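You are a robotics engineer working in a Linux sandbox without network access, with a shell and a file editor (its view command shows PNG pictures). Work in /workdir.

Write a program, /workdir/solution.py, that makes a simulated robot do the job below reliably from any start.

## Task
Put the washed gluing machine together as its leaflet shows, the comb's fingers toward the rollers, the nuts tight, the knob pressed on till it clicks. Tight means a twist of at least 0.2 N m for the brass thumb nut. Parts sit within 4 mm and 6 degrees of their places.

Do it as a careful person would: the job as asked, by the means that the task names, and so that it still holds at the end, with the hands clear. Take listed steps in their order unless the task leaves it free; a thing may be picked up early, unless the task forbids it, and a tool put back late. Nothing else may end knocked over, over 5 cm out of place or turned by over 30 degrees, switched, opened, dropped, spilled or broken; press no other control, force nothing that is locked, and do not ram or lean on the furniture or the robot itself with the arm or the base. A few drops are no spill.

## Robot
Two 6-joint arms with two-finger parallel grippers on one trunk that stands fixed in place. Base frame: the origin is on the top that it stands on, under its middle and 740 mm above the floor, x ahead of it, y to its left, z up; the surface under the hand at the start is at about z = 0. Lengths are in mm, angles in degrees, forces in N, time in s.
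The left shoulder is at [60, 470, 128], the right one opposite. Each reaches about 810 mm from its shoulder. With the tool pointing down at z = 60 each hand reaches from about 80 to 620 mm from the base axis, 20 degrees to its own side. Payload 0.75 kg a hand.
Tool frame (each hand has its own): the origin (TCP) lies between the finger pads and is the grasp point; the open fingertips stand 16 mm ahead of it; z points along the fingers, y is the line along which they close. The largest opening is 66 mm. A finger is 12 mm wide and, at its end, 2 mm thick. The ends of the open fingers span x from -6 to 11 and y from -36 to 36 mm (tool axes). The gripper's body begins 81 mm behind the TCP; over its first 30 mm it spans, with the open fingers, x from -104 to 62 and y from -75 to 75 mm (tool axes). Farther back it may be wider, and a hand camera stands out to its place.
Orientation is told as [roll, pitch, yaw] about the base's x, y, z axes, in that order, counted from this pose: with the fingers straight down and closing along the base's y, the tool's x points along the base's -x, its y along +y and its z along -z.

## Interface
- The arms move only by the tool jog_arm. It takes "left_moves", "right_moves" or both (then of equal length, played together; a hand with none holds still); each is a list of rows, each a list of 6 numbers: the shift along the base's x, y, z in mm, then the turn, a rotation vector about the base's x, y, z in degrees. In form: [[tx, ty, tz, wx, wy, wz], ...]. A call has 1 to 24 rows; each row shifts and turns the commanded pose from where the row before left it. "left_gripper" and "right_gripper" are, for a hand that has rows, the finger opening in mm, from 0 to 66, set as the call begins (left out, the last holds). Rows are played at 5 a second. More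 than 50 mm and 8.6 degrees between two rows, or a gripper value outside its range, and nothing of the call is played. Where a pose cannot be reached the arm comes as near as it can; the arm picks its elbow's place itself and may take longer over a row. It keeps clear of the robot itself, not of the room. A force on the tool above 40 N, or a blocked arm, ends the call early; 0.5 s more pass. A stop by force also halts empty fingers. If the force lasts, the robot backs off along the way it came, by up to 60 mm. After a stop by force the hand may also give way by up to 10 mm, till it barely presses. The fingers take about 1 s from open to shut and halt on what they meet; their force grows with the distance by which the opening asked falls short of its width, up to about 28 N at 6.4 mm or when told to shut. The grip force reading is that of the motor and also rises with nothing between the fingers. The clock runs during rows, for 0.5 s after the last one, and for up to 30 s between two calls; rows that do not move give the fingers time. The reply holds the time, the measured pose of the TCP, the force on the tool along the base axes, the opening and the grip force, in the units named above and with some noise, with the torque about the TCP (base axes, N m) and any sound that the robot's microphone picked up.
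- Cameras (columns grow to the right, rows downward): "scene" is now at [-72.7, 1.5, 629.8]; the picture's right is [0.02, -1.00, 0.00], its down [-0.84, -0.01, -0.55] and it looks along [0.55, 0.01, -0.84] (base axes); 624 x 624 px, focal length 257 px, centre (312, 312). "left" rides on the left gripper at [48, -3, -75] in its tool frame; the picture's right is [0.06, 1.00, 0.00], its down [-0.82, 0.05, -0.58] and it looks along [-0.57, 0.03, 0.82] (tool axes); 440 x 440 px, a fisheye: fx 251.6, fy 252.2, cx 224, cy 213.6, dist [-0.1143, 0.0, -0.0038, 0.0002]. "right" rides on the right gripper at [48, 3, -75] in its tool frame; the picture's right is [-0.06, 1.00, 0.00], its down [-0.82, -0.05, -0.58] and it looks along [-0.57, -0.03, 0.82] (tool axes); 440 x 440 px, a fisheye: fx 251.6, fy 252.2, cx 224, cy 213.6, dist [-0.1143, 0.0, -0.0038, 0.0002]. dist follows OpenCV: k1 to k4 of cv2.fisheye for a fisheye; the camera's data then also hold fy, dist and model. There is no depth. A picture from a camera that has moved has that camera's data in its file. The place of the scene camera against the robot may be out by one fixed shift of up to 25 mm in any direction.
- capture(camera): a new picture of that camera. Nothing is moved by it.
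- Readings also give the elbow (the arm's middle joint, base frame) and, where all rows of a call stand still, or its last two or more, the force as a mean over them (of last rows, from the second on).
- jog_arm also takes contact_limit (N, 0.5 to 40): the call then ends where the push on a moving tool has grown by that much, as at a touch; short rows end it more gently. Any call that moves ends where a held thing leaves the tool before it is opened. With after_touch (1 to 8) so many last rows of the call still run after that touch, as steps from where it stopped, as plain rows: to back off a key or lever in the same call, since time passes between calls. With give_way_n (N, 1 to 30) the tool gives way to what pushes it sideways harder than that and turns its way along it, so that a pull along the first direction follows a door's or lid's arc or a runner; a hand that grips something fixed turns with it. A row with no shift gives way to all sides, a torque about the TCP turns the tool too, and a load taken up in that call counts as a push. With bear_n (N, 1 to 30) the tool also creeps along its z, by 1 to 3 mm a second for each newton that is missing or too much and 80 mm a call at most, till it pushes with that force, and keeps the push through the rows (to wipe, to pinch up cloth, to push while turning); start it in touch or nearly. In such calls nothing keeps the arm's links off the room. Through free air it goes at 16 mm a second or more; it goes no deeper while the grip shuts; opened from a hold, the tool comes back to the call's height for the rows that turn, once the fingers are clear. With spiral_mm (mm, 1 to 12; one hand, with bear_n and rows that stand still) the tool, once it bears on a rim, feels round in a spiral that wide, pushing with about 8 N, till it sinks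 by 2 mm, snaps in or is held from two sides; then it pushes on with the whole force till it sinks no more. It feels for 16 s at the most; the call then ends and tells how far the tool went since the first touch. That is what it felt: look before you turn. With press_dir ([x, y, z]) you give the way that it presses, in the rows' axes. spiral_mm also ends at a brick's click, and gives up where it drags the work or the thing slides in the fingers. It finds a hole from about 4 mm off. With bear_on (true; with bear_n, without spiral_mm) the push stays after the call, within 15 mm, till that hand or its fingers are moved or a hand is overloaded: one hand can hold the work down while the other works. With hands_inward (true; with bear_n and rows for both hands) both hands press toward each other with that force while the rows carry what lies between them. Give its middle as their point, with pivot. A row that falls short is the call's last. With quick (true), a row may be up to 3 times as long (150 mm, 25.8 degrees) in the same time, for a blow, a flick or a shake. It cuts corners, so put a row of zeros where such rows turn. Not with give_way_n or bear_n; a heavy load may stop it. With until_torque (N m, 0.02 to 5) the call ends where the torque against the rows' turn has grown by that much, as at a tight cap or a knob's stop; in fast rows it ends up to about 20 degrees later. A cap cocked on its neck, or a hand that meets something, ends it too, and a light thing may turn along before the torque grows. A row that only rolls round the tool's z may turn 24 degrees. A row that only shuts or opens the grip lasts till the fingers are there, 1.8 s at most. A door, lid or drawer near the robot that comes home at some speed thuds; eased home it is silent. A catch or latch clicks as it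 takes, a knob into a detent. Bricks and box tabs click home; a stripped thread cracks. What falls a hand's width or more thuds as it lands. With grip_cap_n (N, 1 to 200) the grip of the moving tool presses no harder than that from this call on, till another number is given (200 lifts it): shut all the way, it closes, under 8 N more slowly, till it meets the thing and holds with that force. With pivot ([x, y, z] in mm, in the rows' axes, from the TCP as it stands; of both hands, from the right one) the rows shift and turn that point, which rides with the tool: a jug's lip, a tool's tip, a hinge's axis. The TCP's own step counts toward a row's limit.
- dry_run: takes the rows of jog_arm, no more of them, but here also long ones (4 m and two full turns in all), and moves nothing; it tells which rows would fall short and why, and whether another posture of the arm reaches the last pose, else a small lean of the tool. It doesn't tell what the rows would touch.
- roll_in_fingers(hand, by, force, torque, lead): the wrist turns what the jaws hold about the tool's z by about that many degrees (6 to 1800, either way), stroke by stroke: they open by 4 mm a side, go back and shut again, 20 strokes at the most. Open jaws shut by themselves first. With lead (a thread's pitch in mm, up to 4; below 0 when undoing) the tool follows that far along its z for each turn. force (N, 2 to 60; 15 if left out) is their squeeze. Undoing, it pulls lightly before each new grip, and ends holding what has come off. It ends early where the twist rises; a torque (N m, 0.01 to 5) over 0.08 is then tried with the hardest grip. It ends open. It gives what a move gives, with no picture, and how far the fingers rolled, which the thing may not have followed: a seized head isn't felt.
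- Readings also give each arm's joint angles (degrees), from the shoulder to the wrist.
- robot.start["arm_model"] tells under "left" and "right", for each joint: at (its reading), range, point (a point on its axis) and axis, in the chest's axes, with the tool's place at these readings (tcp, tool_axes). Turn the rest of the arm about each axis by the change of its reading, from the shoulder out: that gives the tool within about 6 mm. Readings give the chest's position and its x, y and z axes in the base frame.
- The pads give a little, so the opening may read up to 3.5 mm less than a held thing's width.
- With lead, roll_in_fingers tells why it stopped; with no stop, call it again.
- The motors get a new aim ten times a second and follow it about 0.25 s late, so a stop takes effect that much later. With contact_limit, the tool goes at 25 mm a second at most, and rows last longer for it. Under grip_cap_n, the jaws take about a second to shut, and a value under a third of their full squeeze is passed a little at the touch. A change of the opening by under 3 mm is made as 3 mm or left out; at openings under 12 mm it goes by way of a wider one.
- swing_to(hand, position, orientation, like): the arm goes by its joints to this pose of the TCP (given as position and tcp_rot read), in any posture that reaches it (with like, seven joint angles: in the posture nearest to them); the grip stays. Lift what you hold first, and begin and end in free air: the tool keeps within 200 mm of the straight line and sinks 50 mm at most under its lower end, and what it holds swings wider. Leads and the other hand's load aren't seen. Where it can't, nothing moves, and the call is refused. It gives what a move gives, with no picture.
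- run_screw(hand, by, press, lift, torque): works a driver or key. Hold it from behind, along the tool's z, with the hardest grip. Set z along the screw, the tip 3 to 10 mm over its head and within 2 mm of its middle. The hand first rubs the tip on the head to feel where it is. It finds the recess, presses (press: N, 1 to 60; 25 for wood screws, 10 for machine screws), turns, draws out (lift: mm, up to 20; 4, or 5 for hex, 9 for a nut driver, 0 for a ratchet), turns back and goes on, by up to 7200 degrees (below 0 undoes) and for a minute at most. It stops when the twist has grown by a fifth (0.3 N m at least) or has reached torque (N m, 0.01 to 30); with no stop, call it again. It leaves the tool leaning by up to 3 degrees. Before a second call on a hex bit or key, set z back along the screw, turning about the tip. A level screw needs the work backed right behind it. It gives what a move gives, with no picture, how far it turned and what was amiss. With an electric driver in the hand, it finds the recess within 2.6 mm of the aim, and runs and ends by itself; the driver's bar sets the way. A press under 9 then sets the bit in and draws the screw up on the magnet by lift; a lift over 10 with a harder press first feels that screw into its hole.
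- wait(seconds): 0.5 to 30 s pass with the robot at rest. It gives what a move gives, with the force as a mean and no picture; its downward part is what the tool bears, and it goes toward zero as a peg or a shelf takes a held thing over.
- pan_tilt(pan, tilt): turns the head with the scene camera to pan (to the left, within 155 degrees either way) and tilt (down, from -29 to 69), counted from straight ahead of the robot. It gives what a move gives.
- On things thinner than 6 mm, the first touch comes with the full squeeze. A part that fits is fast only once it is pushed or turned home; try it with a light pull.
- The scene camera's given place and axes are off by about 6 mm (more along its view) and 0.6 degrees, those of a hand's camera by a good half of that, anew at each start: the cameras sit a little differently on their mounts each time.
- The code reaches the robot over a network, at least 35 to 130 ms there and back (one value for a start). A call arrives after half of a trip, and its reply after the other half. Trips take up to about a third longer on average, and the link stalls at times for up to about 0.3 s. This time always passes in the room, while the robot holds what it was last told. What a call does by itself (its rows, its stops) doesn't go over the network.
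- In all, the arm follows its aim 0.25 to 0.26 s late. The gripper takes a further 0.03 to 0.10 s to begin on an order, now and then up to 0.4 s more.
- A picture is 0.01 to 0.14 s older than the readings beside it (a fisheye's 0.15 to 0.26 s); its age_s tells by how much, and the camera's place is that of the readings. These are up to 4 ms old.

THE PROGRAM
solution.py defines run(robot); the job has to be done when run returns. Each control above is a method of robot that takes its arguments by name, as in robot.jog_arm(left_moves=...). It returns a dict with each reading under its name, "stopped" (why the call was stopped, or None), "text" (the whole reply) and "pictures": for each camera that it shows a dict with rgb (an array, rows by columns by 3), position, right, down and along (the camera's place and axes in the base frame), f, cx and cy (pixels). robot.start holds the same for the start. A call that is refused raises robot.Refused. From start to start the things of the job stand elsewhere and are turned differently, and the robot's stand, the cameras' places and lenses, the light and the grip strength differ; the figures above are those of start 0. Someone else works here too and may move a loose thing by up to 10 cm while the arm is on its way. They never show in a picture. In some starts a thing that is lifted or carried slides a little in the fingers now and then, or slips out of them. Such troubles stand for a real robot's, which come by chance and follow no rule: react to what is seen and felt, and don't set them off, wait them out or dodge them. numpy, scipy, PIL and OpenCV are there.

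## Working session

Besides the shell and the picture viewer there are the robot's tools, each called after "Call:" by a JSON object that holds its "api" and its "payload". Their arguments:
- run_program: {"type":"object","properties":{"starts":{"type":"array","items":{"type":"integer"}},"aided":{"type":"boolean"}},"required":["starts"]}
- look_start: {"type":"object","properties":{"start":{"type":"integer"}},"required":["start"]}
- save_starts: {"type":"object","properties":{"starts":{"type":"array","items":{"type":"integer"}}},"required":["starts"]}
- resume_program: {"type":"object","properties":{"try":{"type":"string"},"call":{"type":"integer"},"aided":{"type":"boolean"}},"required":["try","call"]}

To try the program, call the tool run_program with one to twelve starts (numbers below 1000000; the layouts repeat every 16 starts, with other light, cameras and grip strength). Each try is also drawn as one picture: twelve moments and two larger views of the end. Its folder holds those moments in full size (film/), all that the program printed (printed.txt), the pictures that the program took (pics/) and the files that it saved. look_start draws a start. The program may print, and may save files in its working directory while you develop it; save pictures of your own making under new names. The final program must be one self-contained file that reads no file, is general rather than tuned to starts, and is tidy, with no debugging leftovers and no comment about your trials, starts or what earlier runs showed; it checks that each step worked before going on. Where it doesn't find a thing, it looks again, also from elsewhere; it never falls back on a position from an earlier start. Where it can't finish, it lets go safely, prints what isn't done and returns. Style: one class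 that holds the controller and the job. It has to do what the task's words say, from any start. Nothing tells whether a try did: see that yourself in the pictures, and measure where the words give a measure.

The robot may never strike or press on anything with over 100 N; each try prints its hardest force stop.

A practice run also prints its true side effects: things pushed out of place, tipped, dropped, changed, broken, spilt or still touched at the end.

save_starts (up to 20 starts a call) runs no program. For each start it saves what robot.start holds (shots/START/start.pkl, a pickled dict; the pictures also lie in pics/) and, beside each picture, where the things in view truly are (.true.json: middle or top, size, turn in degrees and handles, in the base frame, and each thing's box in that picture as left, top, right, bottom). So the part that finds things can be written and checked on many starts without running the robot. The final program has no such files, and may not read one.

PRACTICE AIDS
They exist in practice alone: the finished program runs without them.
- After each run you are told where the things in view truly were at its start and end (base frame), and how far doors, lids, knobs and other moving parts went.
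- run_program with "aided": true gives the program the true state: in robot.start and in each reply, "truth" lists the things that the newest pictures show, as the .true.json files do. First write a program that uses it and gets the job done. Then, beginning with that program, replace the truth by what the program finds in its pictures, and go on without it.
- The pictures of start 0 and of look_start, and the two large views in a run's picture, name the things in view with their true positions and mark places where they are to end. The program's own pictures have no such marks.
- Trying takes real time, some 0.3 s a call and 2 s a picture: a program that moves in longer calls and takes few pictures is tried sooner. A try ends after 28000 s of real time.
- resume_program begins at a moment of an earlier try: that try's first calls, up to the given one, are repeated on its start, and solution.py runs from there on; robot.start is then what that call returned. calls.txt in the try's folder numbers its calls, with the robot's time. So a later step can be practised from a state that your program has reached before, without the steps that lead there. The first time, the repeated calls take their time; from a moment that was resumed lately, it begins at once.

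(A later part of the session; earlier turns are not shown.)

```bash
cd /workdir; cat src/30_vision.py src/35_detect.py
```

```text
# ---------------------------------------------------------------------------------- pictures

MARGIN = 48  # the widest search in a picture, in pixels
GAMMA = 1.8  # a blurred edge lies in its true place only in linear light
BLANK, BURNT, MAT, YELLOW, WOOD, RED, BLACK, DIM, PALE = range(9)  # the tints that pixels are sorted by
EVIDENCE = {"yellow": np.float32((0, 0.1, -1, 1, -0.2, -1, -0.3, -0.3, -0.1)),  # of each tint for a colour
            "pale": np.float32((0, 0.5, -1, -0.5, -0.7, -1, -0.5, 0.3, 1)),
            "mirror": np.float32((0, 0.9, -0.6, -0.5, -0.5, -1, -0.2, 0.3, 1)),
            "shaft": np.float32((0, 1, -1.5, -0.5, -1, -1, 1, 2, 2)),
            "blade": np.float32((0, 0.5, -2, 5, 0.5, -1, 0, 0, 0)),
            "black": np.float32((0, 0, -1, -1, -0.7, -0.7, 1, 0.7, -0.2))}


def make_view(picture, fingers=None, mat=None):
    """A picture with its lens, its camera's pose as given, and the maps that are read from it."""
    rgb = np.asarray(picture["rgb"], np.float32)
    u, _, v = np.linalg.svd(np.array([picture[k] for k in ("right", "down", "along")], float).T)
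    view = Record(pose=rigid(u @ v, picture["position"]), bend=picture.get("dist"), rgb=rgb,
                  focal=np.array((picture["f"], picture.get("fy", picture["f"]))),
                  centre=np.array((picture["cx"], picture["cy"])) - 0.5,
                  light=cv2.GaussianBlur((rgb + 6) ** GAMMA, (0, 0), 0.6))
    view.free = np.zeros(rgb.shape[:2], bool)
    view.free[3:-3, 3:-3] = True
    if view.bend is not None:
        rows, columns = np.indices(view.free.shape)
        view.free &= np.hypot(columns - view.centre[0], rows - view.centre[1]) < 231
    if fingers:
        view.free &= ~finger_mask(view, *fingers)
    paint(view, mat)
    return view


def paint(view, mat=None):
    """Sort the pixels by their colour beside that of the green mat, and map the edges by direction.

    The mat is the greenest thing in sight, or the one that is like the mat of an earlier view.
    """
    rgb = cv2.GaussianBlur(view.rgb, (0, 0), 0.7) + 12
    logs = np.log(rgb)
    lit = view.free & (rgb[..., 1] > 65) & (rgb.max(2) < 260)
    hues = cv2.blur(logs[..., ::2] - logs[..., 1:2], (5, 5))
    if mat is None:
        alike = lit & (hues[..., 0] < np.percentile(hues[lit, 0], 4) + 0.07)
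    else:
        alike = lit & (norm(hues - (mat[::2] - mat[1])) < 0.08)
    view.mat = np.median(logs[alike], 0) if mat is None or alike.sum() > 4000 else mat
    logs -= view.mat
    warm, cool = logs[..., 0] - logs[..., 1], logs[..., 2] - logs[..., 1]
    view.tints = np.select(
        (~view.free,
         (cool < -0.14) & (cool < -0.72 * warm),
         (warm > 0.29) & (cool < -0.2 * warm),
         warm > 0.33,
         logs[..., 1] < -0.85,
         warm + np.maximum(cool, 0) < 0.11,
         rgb.max(2) > 260,
         logs[..., 1] < -0.55),
        (BLANK, YELLOW, WOOD, RED, BLACK, MAT, BURNT, DIM), PALE)
    soft = cv2.GaussianBlur(16 * np.sqrt(view.rgb + 6), (0, 0), 1)
    right, down = (cv2.Sobel(soft, cv2.CV_32F, *order, scale=1 / 8) for order in ((1, 0), (0, 1)))
    steps = np.array([norm(right * math.cos(t) + down * math.sin(t)) for t in np.arange(8) * np.pi / 8])
    steps = np.maximum(steps - np.roll(steps, 4, 0), 0)
    view.edges = steps / (steps + 6)


def pixels(view, points):
    """Where points in camera axes show."""
    if view.bend is None:
        return points[..., :2] / np.maximum(points[..., 2:], 1) * view.focal + view.centre
    radius = norm(points[..., :2]) + 1e-9
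    angle = np.minimum(np.arctan2(radius, points[..., 2]), 1.45)
    bent = angle * np.polyval((*view.bend[::-1], 1), angle * angle)
    return points[..., :2] * (bent / radius)[..., None] * view.focal + view.centre


def project(view, points):
    return pixels(view, carry(inverse(view.pose), points))


def rays(view, places):
    """Unit directions, in camera axes, in which pixels look."""
    flat = (np.asarray(places, float) - view.centre) / view.focal
    bent = norm(flat) + 1e-9
    angle = np.arctan(bent)
    for _ in range(0 if view.bend is None else 12):
        angle = np.minimum(bent / np.polyval((*view.bend[::-1], 1), angle * angle), 1.45)
    return np.concatenate((flat * (np.sin(angle) / bent)[..., None], np.cos(angle)[..., None]), -1)


def on_level(view, places, height):
    """World points at this height that the pixels show."""
    ray = rays(view, places) @ view.pose[:3, :3].T
    return view.pose[:3, 3] + ray * (height - view.pose[2, 3]) / np.minimum(ray[..., 2:], -0.05)


def sample(mask, places):
    """A picture-sized map at these pixels; zero outside the picture."""
    spots = np.rint(places).astype(int)
    within = ((spots >= 0) & (spots < mask.shape[::-1])).all(-1)
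    return mask[spots[..., 1] * within, spots[..., 0] * within] * within


def fill(size, polygons, grow=0):
    mask = np.zeros(size, np.uint8)
    for polygon in polygons:
        cv2.fillConvexPoly(mask, cv2.convexHull(np.rint(polygon * 8).astype(np.int32)), 1, shift=3)
    return cv2.dilate(mask, disc(grow)) > 0


def disc(radius):
    return cv2.getStructuringElement(cv2.MORPH_ELLIPSE, (2 * radius + 1, 2 * radius + 1))


def silhouette(view, shape, place, grow=0):
    seen = inverse(view.pose) @ place
    return fill(view.free.shape, [pixels(view, carry(seen, piece)) for piece in shape.pieces], grow)


def finger_mask(view, mount, gap):
    levels = (TIP[2], 5, -10, -25, -36, -44, -52, -62, -81)
    pieces = [np.vstack((finger_section(a, gap), finger_section(b, gap))) * (1, side, 1)
              for side in SIDES for a, b in zip(levels, levels[1:])]
    pieces += [np.array(list(itertools.product((-30, 10), (y, y + 20), (-81, -90))))
               for y in range(-80, 80, 20)]
    return fill(view.free.shape, [pixels(view, carry(inverse(mount), p)) for p in pieces], 2)


def edge_peaks(view, points, tangents, reach):
    """Search across model edges (camera axes) for steps in colour.

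    Gives the steps' offsets in pixels and their signed sizes, how each offset changes when its
    point moves, and the edge's pixels per mm.
    """
    places = pixels(view, points)
    slopes = np.stack([pixels(view, points + 0.05 * axis) - places for axis in AXES], 2) / 0.05
    along = np.einsum("nij,nj->ni", slopes, tangents)
    scale = norm(along) + 1e-9
    along /= scale[:, None]
    normal = np.c_[-along[:, 1], along[:, 0]]
    offsets = np.arange(-reach - 1, reach + 1.01, 0.5)
    spots = places[:, None] + offsets[:, None] * normal[:, None]
    profile = sum(cv2.remap(view.light, (spots + k * along[:, None]).astype(np.float32), None,
                            cv2.INTER_CUBIC, borderMode=cv2.BORDER_REPLICATE) for k in (-1, 0, 1)) / 3
    change = profile[:, 2:] - profile[:, :-2]
    size = norm(change)
    before, here, after = size[:, :-2], size[:, 1:-1], size[:, 2:]
    peak = (here > before) & (here >= after)
    found = offsets[2:-2] + 0.25 * (before - after) / np.minimum(before - 2 * here + after, -1e-6)
    root = 16 * np.maximum(profile, 1) ** (0.5 / GAMMA)
    return (found * peak, norm(root[:, 3:-1] - root[:, 1:-3]) * peak * np.sign(change.sum(2))[:, 1:-1],
            np.einsum("ni,nij->nj", normal, slopes), scale)


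def solve_edges(found, strength, slopes, weight, stiffness, offset, reach):
    """The small pose change that lays edges on nearby steps, and what the steps tell about it."""
    step = np.zeros(6)
    for width in np.geomspace(0.6 * reach, max(0.2 * reach, 0.6), 6):
        share = strength * np.exp(-0.5 * ((found - (slopes @ step)[:, None]) / width) ** 2)
        total = share.sum(1)
        trust = weight * total / (total + 0.15) / max(width, 1) ** 2
        information = slopes.T @ (slopes * trust[:, None])
        pull = slopes.T @ (trust * (share * found).sum(1) / (total + 1e-9))
        step = np.linalg.solve(information + stiffness, pull - stiffness @ offset)
    hits = (strength * np.exp(-0.5 * ((found - (slopes @ step)[:, None]) / 0.8) ** 2)).max(1)
    return step, information, hits


def in_sight(view, shape, place, others=()):
    """World points and tangents of those edges of a shape that the picture should show."""
    eye = carry(inverse(place), view.pose[:3, 3])
    points, tangents = outline(shape, eye)
    keep = sample(view.free, project(view, carry(place, points)))
    keep &= norm(np.cross(tangents, unit(points - eye))) > 0.25
    keep[keep] = ~hidden(shape, eye, points[keep])
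    points, tangents = carry(place, points[keep]), tangents[keep] @ place[:3, :3].T
    for other, where in others:
        back = inverse(where)
        keep = ~hidden(other, carry(back, view.pose[:3, 3]), carry(back, points), 0)
        points, tangents = points[keep], tangents[keep]
    return points, tangents


def fit_edges(view, shape, guess, doubt, others=(), reaches=(6, 4, 2.5), start=None):
    """Refine a shape's world pose, given with this covariance, on the edges in the picture."""
    fit = Record(pose=guess if start is None else start, score=0, length=0)
    stiffness, turn = np.linalg.inv(doubt), view.pose[:3, :3]
    for reach in reaches:
        points, tangents = in_sight(view, shape, fit.pose, others)
        if len(points) < 8:
            return Record(pose=guess, score=0, length=0)
        found, size, slopes, scale = edge_peaks(
            view, carry(inverse(view.pose), points), tangents @ turn, reach)
        slopes = slopes @ turn.T
        slopes = np.c_[slopes, np.radians(np.cross(points - fit.pose[:3, 3], slopes))]
        weight = np.minimum(scale * shape.step / 2.5, 1)
        step, fit.information, hits = solve_edges(
            found, size ** 2 / (size ** 2 + 64), slopes, weight / 2, stiffness,
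            between(guess, fit.pose), reach)
        fit.pose, fit.length = moved(fit.pose, step), weight.sum()
        fit.score = hits @ weight / fit.length
    return fit


def fit_fingers(view, mount, gap):
    """The camera's true pose in the tool, from the outline of the open, empty fingers."""
    corners = ((8.67, 0, 15.2), (-0.96, 0, 15.2), (-20.4, 5.4, -38), (8.67, 2.1, 15.2), (16.9, 20.2, -26))
    a, b, c, d, e = np.array(corners) + (0, gap / 2, 0)
    points, tangents = map(np.vstack, zip(line(a, b, 1.2), line(b, c, 2), line(e, d, 1.6)))
    points = np.vstack((points, points * (1, -1, 1)))
    tangents = np.vstack((tangents, tangents * (-1, 1, -1)))
    stiffness, tool = np.linalg.inv(spread((5, 5, 5, 0.1, 0.1, 0.1))), inverse(mount)
    for reach in (24, 14, 8, 4, 2.5):
        seen = carry(tool, points)
        found, size, slopes, _ = edge_peaks(view, seen, tangents @ tool[:3, :3].T, reach)
        size = np.maximum(size, 0)
        step, _, _ = solve_edges(
            found, size ** 2 / (size ** 2 + 225), np.c_[slopes, np.radians(np.cross(seen, slopes))],
            1, stiffness, between(np.eye(4), tool @ mount), reach)
        tool = twist(step) @ tool
    return inverse(tool)


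def blobs(mask, least):
    """The connected patches of a mask that have at least so many pixels, largest first."""
    _, labels, stats, _ = cv2.connectedComponentsWithStats(mask.astype(np.uint8))
    areas = stats[1:, cv2.CC_STAT_AREA]
    return [labels == k + 1 for k in np.argsort(-areas) if areas[k] >= least]


def middle(mask):
    return np.argwhere(mask).mean(0)[::-1]


def edge_match(view, shape, place, radius, others=()):
    """How well a shape's edges lie on the picture's, for each shift of up to so many pixels."""
    points, tangents = in_sight(view, shape, place, others)
    places = project(view, points)
    along = project(view, points + 0.1 * tangents) - places
    direction = np.rint(np.arctan2(along[:, 0], -along[:, 1]) * 8 / np.pi).astype(int) % 8
    if getattr(view, "padded", None) is None:
        view.padded = np.pad((view.edges - 0.25) * view.free, ((0, 0), (MARGIN, MARGIN), (MARGIN, MARGIN)))
    windows = np.lib.stride_tricks.sliding_window_view(view.padded, (2 * radius + 1,) * 2, (1, 2))
    columns, rows = np.rint(places).astype(int).T + MARGIN - radius
    weight = np.float32(np.minimum(norm(along) * 10 * shape.step, 2.5))
    return np.tensordot(weight, windows[direction, rows, columns], 1)


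def best_shift(scores):
    row, column = np.unravel_index(scores.argmax(), scores.shape)
    return np.array((column, row)) - len(scores) // 2, scores[row, column]


def shifted(view, place, shift, level=False):
    """A pose moved so that it shows these pixels further on: round the camera, or on its level."""
    spot = project(view, place[:3, 3])
    if level:
        return rigid(place[:3, :3], on_level(view, spot + shift, place[2, 3]))
    turn = np.degrees(np.cross(rays(view, spot), rays(view, spot + shift)))
    return view.pose @ twist(np.r_[0, 0, 0, turn]) @ inverse(view.pose) @ place


def find_frame(view, guess, doubt):
    """The frame's pose in this view when it is only roughly known."""
    starts = []
    for yaw, height in itertools.product(range(-9, 10, 3), (0, -12, 12)):
        start = lifted(guess @ pose(yaw=yaw), height)
        shift, score = best_shift(edge_match(view, FRAME, start, 45))
        starts.append((score, shifted(view, start, shift)))
    starts.sort(key=lambda pair: -pair[0])
    return max((fit_edges(view, FRAME, guess, doubt, (), (9, 6, 4, 2.5), start) for _, start in starts[:6]),
               key=lambda fit: fit.score)


# ---------------------------------------------------------------------------------- finding parts

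def seeds(view, kind, centre, radius):
    """Places and headings where, seen from above, a patch has the colour and the size of a kind."""
    def box(image, size):
        return cv2.boxFilter(image, -1, tuple(int(side / cell) | 1 for side in size[::-1]),
                             normalize=False, borderType=cv2.BORDER_CONSTANT)

    cell, plan = 2, np.array(kind.plan)
    half = int((radius + plan.max() / 2) / cell) + 8
    rows, columns = (np.indices((2 * half + 1,) * 2) - half) * cell
    points = np.stack((rows + centre[0], columns + centre[1], 0 * rows + kind.rests[0][2, 3]), -1)
    top = sample(EVIDENCE[kind.coats[0][0]][view.rest], project(view, points))
    best, heading = np.full(top.shape, -1.), np.zeros(top.shape)
    near, far = np.maximum(plan, 24) + 12, np.maximum(plan, 24) + 24
    inner, gap, outer = (box(np.ones((201, 201)), size)[100, 100] for size in (plan, near, far))
    for yaw in np.arange(0, 180, max(45 * plan.min() / plan.max(), 2)):
        turn = cv2.getRotationMatrix2D((half, half), -yaw, 1)
        turned = cv2.warpAffine(top, turn, top.shape)
        alike = np.maximum(turned, 0)
        score = box(turned, plan) / inner - (box(alike, far) - box(alike, near)) / (outer - gap)
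        score = cv2.warpAffine(score, turn, top.shape, flags=cv2.INTER_LINEAR | cv2.WARP_INVERSE_MAP)
        heading[score > best] = yaw
        best = np.maximum(best, score)
    best[np.hypot(rows, columns) > radius] = -1
    found = []
    while best.max() > 0.2 and len(found) < kind.count + 3:
        peak = np.unravel_index(best.argmax(), best.shape)
        found.append((points[peak], heading[peak]))
        offsets = (points - points[peak]) @ spin(2, heading[peak])
        best[(np.abs(offsets[..., :2]) < 0.3 * plan + 16).all(-1)] = -1
    return found


def tint_match(view, kind, place, radius):
    """How much a part's silhouette covers of its colours, for each shift of up to so many pixels."""
    seen, total = inverse(view.pose) @ place, 0
    for colour, pieces in kind.coats:
        pieces = [pixels(view, carry(seen, piece)) for piece in pieces]
        low, high = np.vstack(pieces).min(0).astype(int) - 1, np.vstack(pieces).max(0).astype(int) + 2
        mask = fill((high - low)[::-1], [piece - low for piece in pieces])
        tints = cv2.warpAffine(view.rest, np.c_[np.eye(2), radius - low], high - low + 2 * radius,
                               flags=cv2.INTER_NEAREST)
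        total += cv2.matchTemplate(EVIDENCE[colour][tints], np.float32(mask), cv2.TM_CCORR)
    return total


def tilt(kind, place, other):
    """By what angle a part stands differently in two poses, whatever its heading."""
    ups = np.array([place[2, :3] @ turn[:3, :3] for turn in kind.turns])
    if kind.axis is None:
        return math.degrees(math.acos(np.clip((ups @ other[2, :3]).max(), -1, 1)))
    slopes = np.arccos(np.clip(np.r_[other[2, kind.axis], ups[:, kind.axis]], -1, 1))
    return math.degrees(np.abs(slopes[1:] - slopes[0]).min())


def floor(view, point):
    """The height of what is under a point: the frame's foot or the table."""
    return FOOT[2] * (np.abs(carry(inverse(view.machine), point)[:2]) < FOOT[:2]).all()


def at_rest(view, kind, place):
    """Whether a part lies as it was laid out, or flat on the floor, and not on some other thing."""
    height = place[2, 3] - floor(view, place[:3, 3])
    return any(abs(height - rest[2, 3]) < kind.play[0] + 2 and tilt(kind, place, rest) < 3 + 2 * max(kind.play[1:])
               for rest in kind.rests + kind.falls)


def rest_doubt(view, kind, place, shift=4, turn=6, most=10):
    height, roll, pitch = np.minimum(kind.play if at_rest(view, kind, place) else (6, 10, 10), most)
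    return spread((shift, shift, height, roll, pitch, turn), spin(2, heading_of(place)))


def heading_of(place):
    x, y = place[:2, 1] if abs(place[2, 1]) < 0.7 else place[:2, 0]
    return math.degrees(math.atan2(-x, y))


def blades_shown(view, place):
    """The share of a comb's brass blades that shows where it should."""
    points = np.array(list(itertools.product((5, 8, 12, 16, 20, 23), np.add.outer(BLADES, (-2, 2)).flat, (1, 3))))
    points = points[~hidden(COMB.shape, carry(inverse(place), view.pose[:3, 3]), points, 0.01)]
    tints = sample(view.tints, project(view, carry(place, points)))
    return np.isin(tints, (YELLOW, WOOD)).sum() / (np.count_nonzero(tints) + 8)


def wrong_way_round(view, place):
    """Whether a nut's face in view belies its pose, by showing a hub or by showing none."""
    facing = unit(carry(inverse(place), view.pose[:3, 3]))[2]
    place = place @ pose(z=3, roll=180) if facing > 0 else place
    hub = fit_edges(view, HUB, place, spread((0.5, 0.5, 0.5, 0.1, 0.1, 0.1)), (), (2.5,))
    view.hub = facing, hub.score  #dev
    return abs(facing) > 0.5 and (hub.score > 0.26) == (facing > 0)


def judge(view, kind, fit):
    """Rate a fitted part: its merit against rivals for the same pixels, and its quality by itself."""
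    fit.kind, fit.mask = kind, silhouette(view, kind.shape, fit.pose)
    scale = view.focal[0] / norm(fit.pose[:3, 3] - view.pose[:3, 3])
    near, far = (cv2.dilate(np.uint8(fit.mask), disc(int(k + k * scale))) > 0 for k in (2, 4))
    inner, ring = (EVIDENCE[kind.coats[0][0]][view.tints[mask & view.open]] for mask in (fit.mask, far & ~near))
    cloud, total = carry(fit.pose, kind.cloud), tint_match(view, kind, fit.pose, 0).item()
    framed, lowest = np.mean(sample(view.open | view.covered, project(view, cloud))), cloud[:, 2].min()
    fit.shown, fit.inner = len(inner) / max(fit.mask.sum(), 1) * framed, total / (len(inner) + 1)
    fit.merit = ((fit.score - 0.3) * fit.length + total / (4 + 4 * scale)) * np.clip(1.25 + lowest / 20, 0.5, 1)
    fit.quality = fit.score + min(fit.inner, 0.9) - np.maximum(ring, 0).sum() / (len(ring) + 1)
    if kind is COMB and blades_shown(view, fit.pose) < 0.36:
        fit.quality -= 0.3
    if kind is NUT and wrong_way_round(view, fit.pose):
        fit.merit *= 0.6
    if not at_rest(view, kind, fit.pose):
        fit.merit *= 0.85
        fit.quality -= 0.1 + max(lowest - 18, 0) / max(kind.plan)
    fit.scale = scale
    return fit


def slid(view, kind, place, reach, others):
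    """A part's pose slid on its level, by up to so many mm, to where it suits the view best; and how well."""
    radius = min(int(view.focal[0] / norm(place[:3, 3] - view.pose[:3, 3]) * reach) + 2, MARGIN)
    shift, score = best_shift(edge_match(view, kind.shape, place, radius, others)
                              + tint_match(view, kind, place, radius) / 4)
    return shifted(view, place, shift, level=True), score


def track(view, kind, place, others):
    """The fit of a part that was last seen in this pose."""
    start, _ = slid(view, kind, place, 6, others)
    return judge(view, kind, fit_edges(view, kind.shape, start, rest_doubt(view, kind, start, 3, 4, 3), others))


def match(view, kind, rests, point, yaw, others):
    """The best fit of a kind of part near a seed, in one of these rests."""
    length, fits = max(kind.plan), []
    for rest in rests:
        rest = lifted(rest, floor(view, point))
        spot = on_level(view, project(view, point), rest[2, 3]) if length < 100 else point
        swings = range(0, 180, 15) if length < 50 else (-3, 0, 3)
        if kind.axis is not None and abs(rest[2, kind.axis]) > 0.9:
            swings = (0,)
        alike = any(np.allclose(rest @ turn, pose(yaw=180) @ rest) for turn in kind.turns)
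        for end in (0,) if alike else (0, 180):
            starts = [slid(view, kind, pose(*spot[:2], yaw=yaw + swing + end) @ rest, 5 + length / 9, others)
                      for swing in swings]
            for start, _ in sorted(starts, key=lambda pair: -pair[1])[:1 + (len(starts) > 3)]:
                fit = fit_edges(view, kind.shape, start, rest_doubt(view, kind, start), others,
                                (6, 4, 3, 2.5) if length > 100 else (4, 3, 2.5))
                fits.append(judge(view, kind, fit))
    return max(fits, key=lambda fit: fit.merit)


def propped(view, fit, others):
    """Improve the fit of a part that may have come to lie on other things, higher up or aslant."""
    kind, wide = fit.kind, spread((6, 6, 10, 10, 10, 6))
    for _ in range(5 * (fit.score < 0.6 and fit.quality > 0.5)):
        fits = [fit]
        for rise, slope, lean, yaw in ((0, 0, 0, 0), (15, 0, 0, 0), (35, 0, 0, 0), (8, 12, 0, 0), (8, -12, 0, 0),
                                       (0, 0, 25, 0), (0, 0, -25, 0), (0, 0, 0, 7), (0, 0, 0, -7), (0, 0, 0, 180)):
            start = moved(fit.pose @ pose(yaw=yaw), np.r_[0, 0, 0, spin(2, heading_of(fit.pose)) @ (slope, lean, 0)])
            start[:3, 3] = on_level(view, project(view, start[:3, 3]), start[2, 3] + rise)
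            start, _ = slid(view, kind, start, 5 + max(kind.plan) / 9, others)
            fits.append(judge(view, kind, fit_edges(view, kind.shape, start, wide, others, (8, 6, 4, 2.5))))
        fit = max(fits, key=lambda other: other.merit)
        if fit.merit < 1.01 * fits[0].merit:
            break
    return fit


def clash(first, second, fallen):
    """Whether two fits claim the same pixels.  A fallen part may lie on one of another colour."""
    colours = {fit.kind.coats[0][0].replace("mirror", "pale") for fit in (first, second)}
    if len(colours) > 1 and {first.kind.name, second.kind.name} & fallen:
        return False
    return (first.mask & second.mask).sum() > 0.4 * min(first.mask.sum(), second.mask.sum())


def find_parts(view, kinds, centre, radius, others, fallen, known=()):
    """The parts that a view shows round a place: known ones, and any of these kinds.

    The other things are the frame and what is fitted to it.  Parts of the kinds that have fallen may
    lie in any way, also on the frame's foot or on another part.
    """
    frame, *fitted = (silhouette(view, shape, place, 2) for shape, place in others)
    if fallen:
        frame = (silhouette(view, SIDE_PLATES, view.machine, 2) & (view.tints == RED)
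                 | silhouette(view, LABEL, view.machine, 2))
    view.covered = np.any([frame, view.walled] + fitted, 0)
    view.open = view.free & ~view.covered
    view.rest = np.uint8(view.tints * view.open)
    fits = [track(view, part.kind, part.pose, others) for part in known]
    for kind in kinds:
        rests = kind.rests
        if kind.name in fallen:
            rests = [lifted(rest, height) for rest in rests + kind.falls for height in (0, 9)]
        matches = [match(view, kind, rests, *seed, others) for seed in seeds(view, kind, centre, radius)]
        fits += [propped(view, fit, others) for fit in matches] if kind.name in fallen else matches
    found = []
    for fit in sorted(fits, key=lambda fit: -fit.merit):
        sunk = inside(FRAME, carry(inverse(view.machine) @ lifted(fit.pose, 3), fit.kind.cloud)).mean()
        if fit.quality > 1 and fit.shown > 0.5 and sunk < 0.1 and not any(clash(fit, other, fallen) for other in found):
            found.append(fit)
    return found


def bore_shown(view, place):
    """Whether the knob's face in view bears out its pose (1) or the reverse (-1); 0 if no face shows."""
    eye = carry(inverse(place), view.pose[:3, 3])
    if abs(eye[1]) - 14 < 0.2 * norm(eye):
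        return 0
    end, bright = np.sign(eye[1]), view.rgb.sum(2) + 10
    rings = [np.vstack([circle((1, 0, 0, 0, 0, radius), 14 * end, 16)[0] for radius in radii])
             for radii in ((1, 2.5, 4), (9, 12, 15))]
    hub, rim = (np.median(sample(bright, project(view, carry(place, ring)))) for ring in rings)
    return end if hub < 0.8 * rim else -end


def stub_shown(view, place):
    """How much better the brass roller's stub shows where its pose has it than at the other end."""
    ends = place, place @ pose(yaw=180)
    fits = [fit_edges(view, STUB, end, spread((1, 1, 1, 0.1, 0.1, 0.1)), [(BRASS.shape, other)], (2.5,))
            for end, other in (ends, ends[::-1])]
    return sum(sign * (fit.score - 0.33) * min(fit.length / 12, 1) for sign, fit in zip(SIDES, fits))


def fit_held(view, kind, grasp, width, others):
    """How a part sits in the fingers, which may have let it slide or swing since it sat so."""
    def refine(slip):
        guess = view.tool @ pose(*TIP) @ slip @ pose(*-TIP) @ grasp
        lever = np.eye(6)
        lever[:3, 3:] = np.radians(np.cross(AXES, carry(view.tool, TIP) - guess[:3, 3]))
        fit = fit_edges(view, kind.shape, guess, lever @ doubt @ lever.T, others)
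        fit.merit = fit.score + (0.8 * (blades_shown(view, fit.pose) - 0.7) if kind is COMB else 0)
        return fit

    doubt = spread((2, 0.8, 2, 1 if width > 10 else 4, 4, 1), view.tool[:3, :3])
    fit = refine(np.eye(4))
    if fit.length > 30 and fit.merit < 0.62:
        swings = range(-60, 61, 12) if kind is NUT else range(-12, 13, 6) if kind is COMB else range(-24, 25, 12)
        fits = [refine(pose(x, 0, z, pitch=swing)) for x, z, swing in itertools.product((-5, 0, 5), (-5, 0, 5), swings)]
        fit = max([fit] + [other for other in fits if other.length > 0.7 * fit.length
                           and other.merit > max(fit.merit, 0.45) + 0.1], key=lambda other: other.merit)
    return nearest(kind, inverse(view.tool) @ fit.pose, grasp) if fit.score > 0.35 else grasp, fit


def colour_shown(view, kind, place, others):
    """How much of a part's colour there is where other things leave it in sight, from -1 to 1."""
    colour, pieces = kind.coats[0]
    points = carry(place, np.vstack([piece.mean(0) + share * (piece - piece.mean(0))
                                     for piece in pieces for share in (0.2, 0.4, 0.6, 0.75, 0.85)]))
    for other, where in others:
        back = inverse(where)
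        points = points[~hidden(other, carry(back, view.pose[:3, 3]), carry(back, points), 0)]
    tints = sample(view.tints, project(view, points))
    return EVIDENCE[colour][tints].sum() / (np.count_nonzero(tints) + 2)


def fit_seated(view, step, place, others):
    """Where a part truly is that should sit at this place; None if it isn't seen there."""
    fits = [fit_edges(view, step.kind.shape, moved(place, np.r_[short * step.back, 0, 0, 0]),
                      spread((1, 2, 3, 2, 2, 1)), others) for short in (0, 6, 12, 18)]
    for fit in fits:
        fit.colour = colour_shown(view, step.kind, fit.pose, others)
        fit.merit = (fit.score + fit.colour / 2 + 0.15 * (fit is fits[0])) * (fit.length > 0.7 * fits[0].length)
    fit = max(fits, key=lambda fit: fit.merit)
    view.seated = fits  #dev
    return nearest(step.kind, fit.pose, place) if fit.merit > 0.52 else None
```

```bash
cd /workdir; cat src/40_table.py src/45_plan.py
```

```text
# ---------------------------------------------------------------------------------- the table

MAP_CORNER, MAP_SIZE = np.array((-320, -900)), (1150, 1750)  # maps have one cell per mm
SPAN = 440  # how far to the left of the frame its parts may lie
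FEET = (  # the robot halts a hand this near to a level disc of this middle and radius
    (75, (60, 470, 50), 43), (75, (60, -470, 50), 43), (32, (0, 0, 20), 28))
RING = np.array([(x * s, y * s, 0) for s in SIDES for x, y in ((-125, 145), (0, 175), (125, 145))])  # round the machine
PARKED = {"left": pose(350, 440, 280) @ DOWN, "right": pose(340, -400, 280) @ DOWN}


def cells(points):
    """Map pixels (column, row) under world points."""
    return (points[..., :2] - MAP_CORNER)[..., ::-1]


def below(heights, points):
    rows, columns = np.clip(points[..., :2] - MAP_CORNER + 0.5, 0, np.subtract(MAP_SIZE, 1)).astype(int).T
    return heights[rows, columns].T


def stamp(heights, shape, place):
    """Raise a height map to the top of a shape."""
    for piece in shape.pieces:
        points = carry(place, piece)
        low = np.maximum(cells(points).min(0).astype(int) - 1, 0)
        high = cells(points).max(0).astype(int) + 3
        patch = heights[low[1]:high[1], low[0]:high[0]]
        if patch.size:
            mask = fill(patch.shape, [cells(points) - low])
            patch[mask] = np.maximum(patch[mask], points[:, 2].max())


def wall_distance(unknown, bare, machine):
    """Map of the distance to what is tall: the leaflet, the walls, the mast and all that lies unseen.

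    Beside the robot's own body, where the cameras see little, the walls are taken to run straight on.
    """
    own = np.zeros(MAP_SIZE, np.uint8)
    cv2.circle(own, cells(machine[:3, 3]).astype(int), 170, 1, -1)
    unknown = cv2.morphologyEx(np.uint8(unknown), cv2.MORPH_CLOSE, np.ones((61, 61)))
    unknown[bare | (own > 0)] = 0
    unknown[:210 - MAP_CORNER[0]] = unknown[210 - MAP_CORNER[0]]
    unknown = cv2.morphologyEx(unknown, cv2.MORPH_OPEN, np.ones((41, 41)))
    labels = cv2.connectedComponents(unknown)[1]
    tall = np.uint8(np.isin(labels, np.r_[labels[-1], labels[:, 0], labels[:, -1]]) & (unknown > 0))
    cv2.line(tall, cells(np.zeros(2)).astype(int), cells(np.array((-90, 0))).astype(int), 1, 50)
    return sum(sign * cv2.distanceTransform(mask, cv2.DIST_L2, 5) for sign, mask in ((1, 1 - tall), (-1, tall)))


def on_table(points, walls):
    """Whether a part with these points can be one of ours: off the walls and off the robot's feet."""
    middle = points.mean(0)[:2]
    return bool(below(walls, middle) > 12 and middle[0] > -30 and norm(middle) > 55
                and all(norm(middle - foot[:2]) > 115 for foot in SHOULDERS.values()))


def off_feet(point):
    """The level way out from the foot that a point is beside; zero if there is none."""
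    outs = [((point - middle) * (1, 1, 0), near + radius) for near, middle, radius in FEET]
    return sum(unit(out) * (norm(out) < width + 22) for out, width in outs)


def fine(path):
    """Joint angles at short steps along a path."""
    return np.vstack([np.linspace(a, b, int(np.abs(b - a).max() / 1.5) + 2) for a, b in zip(path, path[1:])])


def raised(hand, q, points, height, radii=(0, 600)):
    """A posture with the tool's points lifted toward a height, and the wrist within a span from the shoulder."""
    tool = forward(hand, q)
    tool = lifted(tool, max(height - carry(tool, points)[:, 2].min() - TIP[2], 0))
    *out, up = tool[:3, 3] - HAND * tool[:3, 2] - SHOULDERS[hand]
    radius = min(np.clip(norm(out), *radii), math.sqrt(max(598 ** 2 - up ** 2, 1)))
    tool[:2, 3] += np.array(out) * (radius / norm(out) - 1)
    return confined(joints(hand, tool), JOINT_RANGE)


def room(hand, q, points, heights, walls):
    """How far an arm, and these points of its tool, keep from the heights, the walls and its foot."""
    elbow, wrist, tool = limbs(hand, q)
    corners = carry(pose(*SHOULDERS[hand], yaw=q[0]), 300 * spin(1, q[1] - 11.3)[:, 2] + UPPER_CORNERS)
    points = carry(tool, points)
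    return min((points[:, 2] - below(heights, points)).min(),
               below(walls, np.vstack((points, corners))).min() - 10,
               below(walls, np.linspace(elbow, wrist, 5)).min() - 32,
               norm(points[:, :2] - SHOULDERS[hand][:2]).min() - 85)


# ---------------------------------------------------------------------------------- grasps

DETOUR = 14  # the cost of setting a part down on its way


def holds(kind):
    """Every way to hold a kind of part: its pose in the tool, its width there, what speaks against it,
    and how far the hand has to draw back for its fingertips to be clear."""
    if kind.holds is None:
        kind.holds = []
        pad = NUT_PAD if kind is NUT else TIP
        for way, side, angle in itertools.product(kind.grips, SIDES, range(0, 360, 9)):
            along = twist(np.r_[0, 0, 0, way.closing * angle])[:3, :3] @ (X if way.closing[2] else -Z)
            axes = np.column_stack((np.cross(side * way.closing, along), side * way.closing, along))
            tool = rigid(axes, way.point + way.bite * along - axes @ pad)
            if not inside(kind.shape, carry(tool, hand_points(way.width + 6))).any():
                points = carry(inverse(tool), kind.shape.points) - TIP
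                depths = -points[(np.abs(points[:, 0]) < 8) & (np.abs(points[:, 1]) > way.width / 2 - 2), 2]
                kind.holds.append(Record(grasp=inverse(tool), width=way.width, cost=way.cost,
                                         clear=min(depths.max(initial=11) + 5, 34)))
    return kind.holds


def backed(tool, distance):
    return tool @ pose(z=-distance)


def righted(kind, place):
    """The pose in which a part is gripped: the closing fingers turn a leaning comb part way upright."""
    lean = math.degrees(math.atan2(-place[2, 0], place[2, 2]))
    if kind is not COMB or abs(lean) > 65:
        return place
    return place @ pose(z=4, pitch=-np.clip(lean, -22, 22)) @ pose(z=-4)


def stance_cost(hand, tool, gap, site):
    """How poor a tool pose is for taking or leaving a part, with its way in; infinite if it is barred."""
    points, terrain, way = hand_points(gap), site.terrain, [joints(hand, tool)]
    if not in_range(way[0]) or room(hand, way[0], points, terrain.tight, terrain.walls) < 1.5:
        return np.inf
    way += [joints(hand, backed(tool, distance)) for distance in (6, 14, 26, 50)]
    gate, hover = (joints(hand, lifted(tool, height)) for height in site.heights)
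    if not all(map(in_range, way + [hover])):
        return np.inf
    if room(hand, joints(hand, lifted(tool, -site.sink)), HAND_BODY, terrain.tight, terrain.walls) < 1.5:
        return np.inf
    cost = lean_cost(tool) + max(45 - gate[2], 0) ** 2 / 40 + (gate[5] / site.twist) ** 2
    cost += max(crowding(hand, q, points, terrain.errors[hand]) for q in way[::3])
    cost += 8 * sum(np.allclose(other[:3], tool[:3], 0, (0.6, 0.6, 0.3, 20)) for other in terrain.tried)
    cost += max(10 - room(hand, hover, points, terrain.tight, terrain.walls), 0) / 2
    for heights, penalty in ((terrain.wide, 1), (terrain.fair, 4), (terrain.tight, np.inf)):
        least = min(room(hand, q, points, heights, terrain.walls) for q in way)
        if least > 1.5:
            return cost + max(5 - least, 0) / 2
        cost += penalty
    return cost


def crowding(hand, q, points, errors):
    """What speaks against a posture near the mast, or near a foot, which the robot shuns by its own readings."""
    read = carry(forward(hand, 2 * q - flexed(q, errors)), points)
    spare = min(np.hypot(np.maximum(norm(read[:, :2] - (x, y)) - radius, 0), read[:, 2] - z).min() - near
                for near, (x, y, z), radius in FEET)
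    if spare < -5 or norm(carry(forward(hand, q), HAND_BODY)[:, :2]).min() < 58:
        return np.inf
    return 2 * max(12 - spare, 0)


def lean_cost(tool):
    return (1 + tool[2, 2]) * 30 + tool[2, 1] ** 2 * 40


def make_site(kind, place, spare, terrain, lean=(0, 57), heights=(0, 60), sink=0, shunned=None):
    """A pose in which a part may be taken or left, with this much spare opening and lean of the tool.

    The hand has to work at two heights above it too, and its body needs room to sink so far.
    A shunned hand is used there only if the other cannot well be.
    """
    place = lifted(place, max(-carry(place, kind.cloud)[:, 2].min(), 0))
    places = np.array([place @ turn for turn in kind.turns])
    most, least = np.cos(np.radians(lean))
    tools = [sorted((tool for tool in places @ inverse(hold.grasp) if least < -tool[2, 2] <= most + 1e-6),
                    key=lean_cost) for hold in holds(kind)]
    return Record(kind=kind, place=place, spare=spare, terrain=terrain, heights=heights, sink=sink, tools=tools,
                  twist=40 if kind is NUT and lean[1] < 10 else 200, shunned=shunned, known={},
                  bounds=np.array([lean_cost(options[0]) if options else np.inf for options in tools]))


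def best_stance(site, hand, k):
    """Cost and tool pose of the best way for a hand to be at a site in one of the holds."""
    if (hand, k) not in site.known:
        best, gap = (np.inf, None), min(holds(site.kind)[k].width + site.spare, 66)
        for tool in site.tools[k]:
            if lean_cost(tool) < best[0] - 0.01:
                best = min(best, (stance_cost(hand, tool, gap, site), tool), key=lambda pair: pair[0])
        site.known[hand, k] = best[0] + (DETOUR + 10) * (hand == site.shunned), best[1]
    return site.known[hand, k]


def plan_move(start, end, limit=np.inf):
    """The best way to carry a part from one site to another without letting go; its cost may be infinite."""
    best = Record(cost=limit, hand=None)
    bounds = start.bounds + end.bounds + [hold.cost for hold in holds(start.kind)]
    for k, hand in itertools.product(np.argsort(bounds), SHOULDERS):
        if bounds[k] >= best.cost:
            break
        hold, (first, pick) = holds(start.kind)[k], best_stance(start, hand, k)
        if hold.cost + first + end.bounds[k] < best.cost:
            second, place = best_stance(end, hand, k)
            if (cost := hold.cost + first + second) < best.cost:
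                best = Record(cost=cost, hand=hand, hold=hold, pick=pick, place=place @ hold.grasp, end=end)
    return best if best.hand else Record(cost=np.inf)


def stopovers(start, rest):
    """Sites on the bare table for a part in this rest: between the arms, and near where it lies."""
    kind, terrain = start.kind, start.terrain
    spots = np.stack(np.meshgrid(np.arange(100, 560, 10), np.arange(-450, 450, 10)), -1).reshape(-1, 2)
    size = max(kind.plan) / 2
    spare = below(terrain.space, spots) - min(size, 25)
    usable = (spare > 14) & (below(terrain.walls, spots) > size + 70)
    reach = np.max([norm(spots - shoulder[:2]) for shoulder in SHOULDERS.values()], 0)
    for costs in [reach] * 4 + [norm(spots - start.place[:2, 3]) / 2] * 3:
        spot = spots[np.where(usable, costs - 3 * np.minimum(spare, size + 25), np.inf).argmin()]
        if not usable.any():
            break
        usable &= norm(spots - spot) > 60
        for yaw in (0,) if kind.axis and abs(rest[2, kind.axis]) > 0.9 else range(0, 360, 30):
            place = pose(*spot, yaw=yaw) @ rest
            if below(terrain.space, carry(place, kind.cloud)).min() > 14:
                yield make_site(kind, place, 12, terrain)


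def plan_direct(start, goal):
    """The move straight to a seat.  Only the comb shows which way round it is while it lies on its side."""
    upright = start.kind is COMB or tilt(start.kind, start.place, goal.place) < 60
    return plan_move(start, goal) if upright else Record(cost=np.inf)


def plan_route(start, goal):
    """The first move of the best way to a goal: straight there, or by a stop on the table."""
    def off(place):
        return tilt(start.kind, place, goal.place)

    best = plan_direct(start, goal)
    for rest in sorted(start.kind.stands, key=off):
        if best.cost <= DETOUR + 10 or off(rest) > max(off(start.place) - 20, 6):
            break
        for site in stopovers(start, rest):
            onward = plan_move(site, goal, best.cost - DETOUR).cost if off(rest) < 6 else 1.6 * off(rest)
            first = plan_move(start, site, best.cost - DETOUR - onward) if onward < best.cost else best
            if first.cost + DETOUR + onward < best.cost:
                best, best.cost = first, first.cost + DETOUR + onward
    return best


def plan_shunt(start, goal):
    """The move of a part that lies hemmed in to a place from which there is a way to its goal."""
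    rest = min(start.kind.stands + start.kind.falls, key=lambda rest: tilt(start.kind, start.place, rest))
    sites = sorted(stopovers(start, rest), key=lambda site: -below(start.terrain.walls, site.place[:3, 3]) // 60)
    moves = (move for site in sites if (move := plan_move(start, site)).cost < np.inf)
    return next((move for move in itertools.islice(moves, 12) if plan_route(move.end, goal).cost < np.inf),
                Record(cost=np.inf))


def plan_return(hand, kind, grasp, gap, home):
    """Where to leave a part that is held so: at the site it came from if the hand can, else on the table."""
    homes = [] if off_feet(home.place[:3, 3]).any() else [home]
    for site in itertools.chain(homes, *(stopovers(home, rest) for rest in kind.stands)):
        tools = [site.place @ turn @ inverse(grasp) for turn in kind.turns]
        cost, tool = min(((stance_cost(hand, tool, gap, site), tool) for tool in tools if tool[2, 2] < -0.5),
                         key=lambda pair: pair[0], default=(np.inf, None))
        if cost < np.inf:
            return tool @ grasp
    return home.place


def nearest(kind, place, like):
    """Of the poses that leave a part just as it lies, the one turned most like another."""
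    place = min((place @ turn for turn in kind.turns), key=lambda other: norm(between(other, like)[3:]))
    if kind.axis is not None:
        place = place @ rigid(spin(kind.axis, between(place, like)[3:] @ place[:3, kind.axis]))
    return place


def gap_between(kind, first, second):
    """The farthest that a point of a part moves from one pose to another."""
    return norm(carry(first, kind.cloud) - carry(second, kind.cloud)).max()
```

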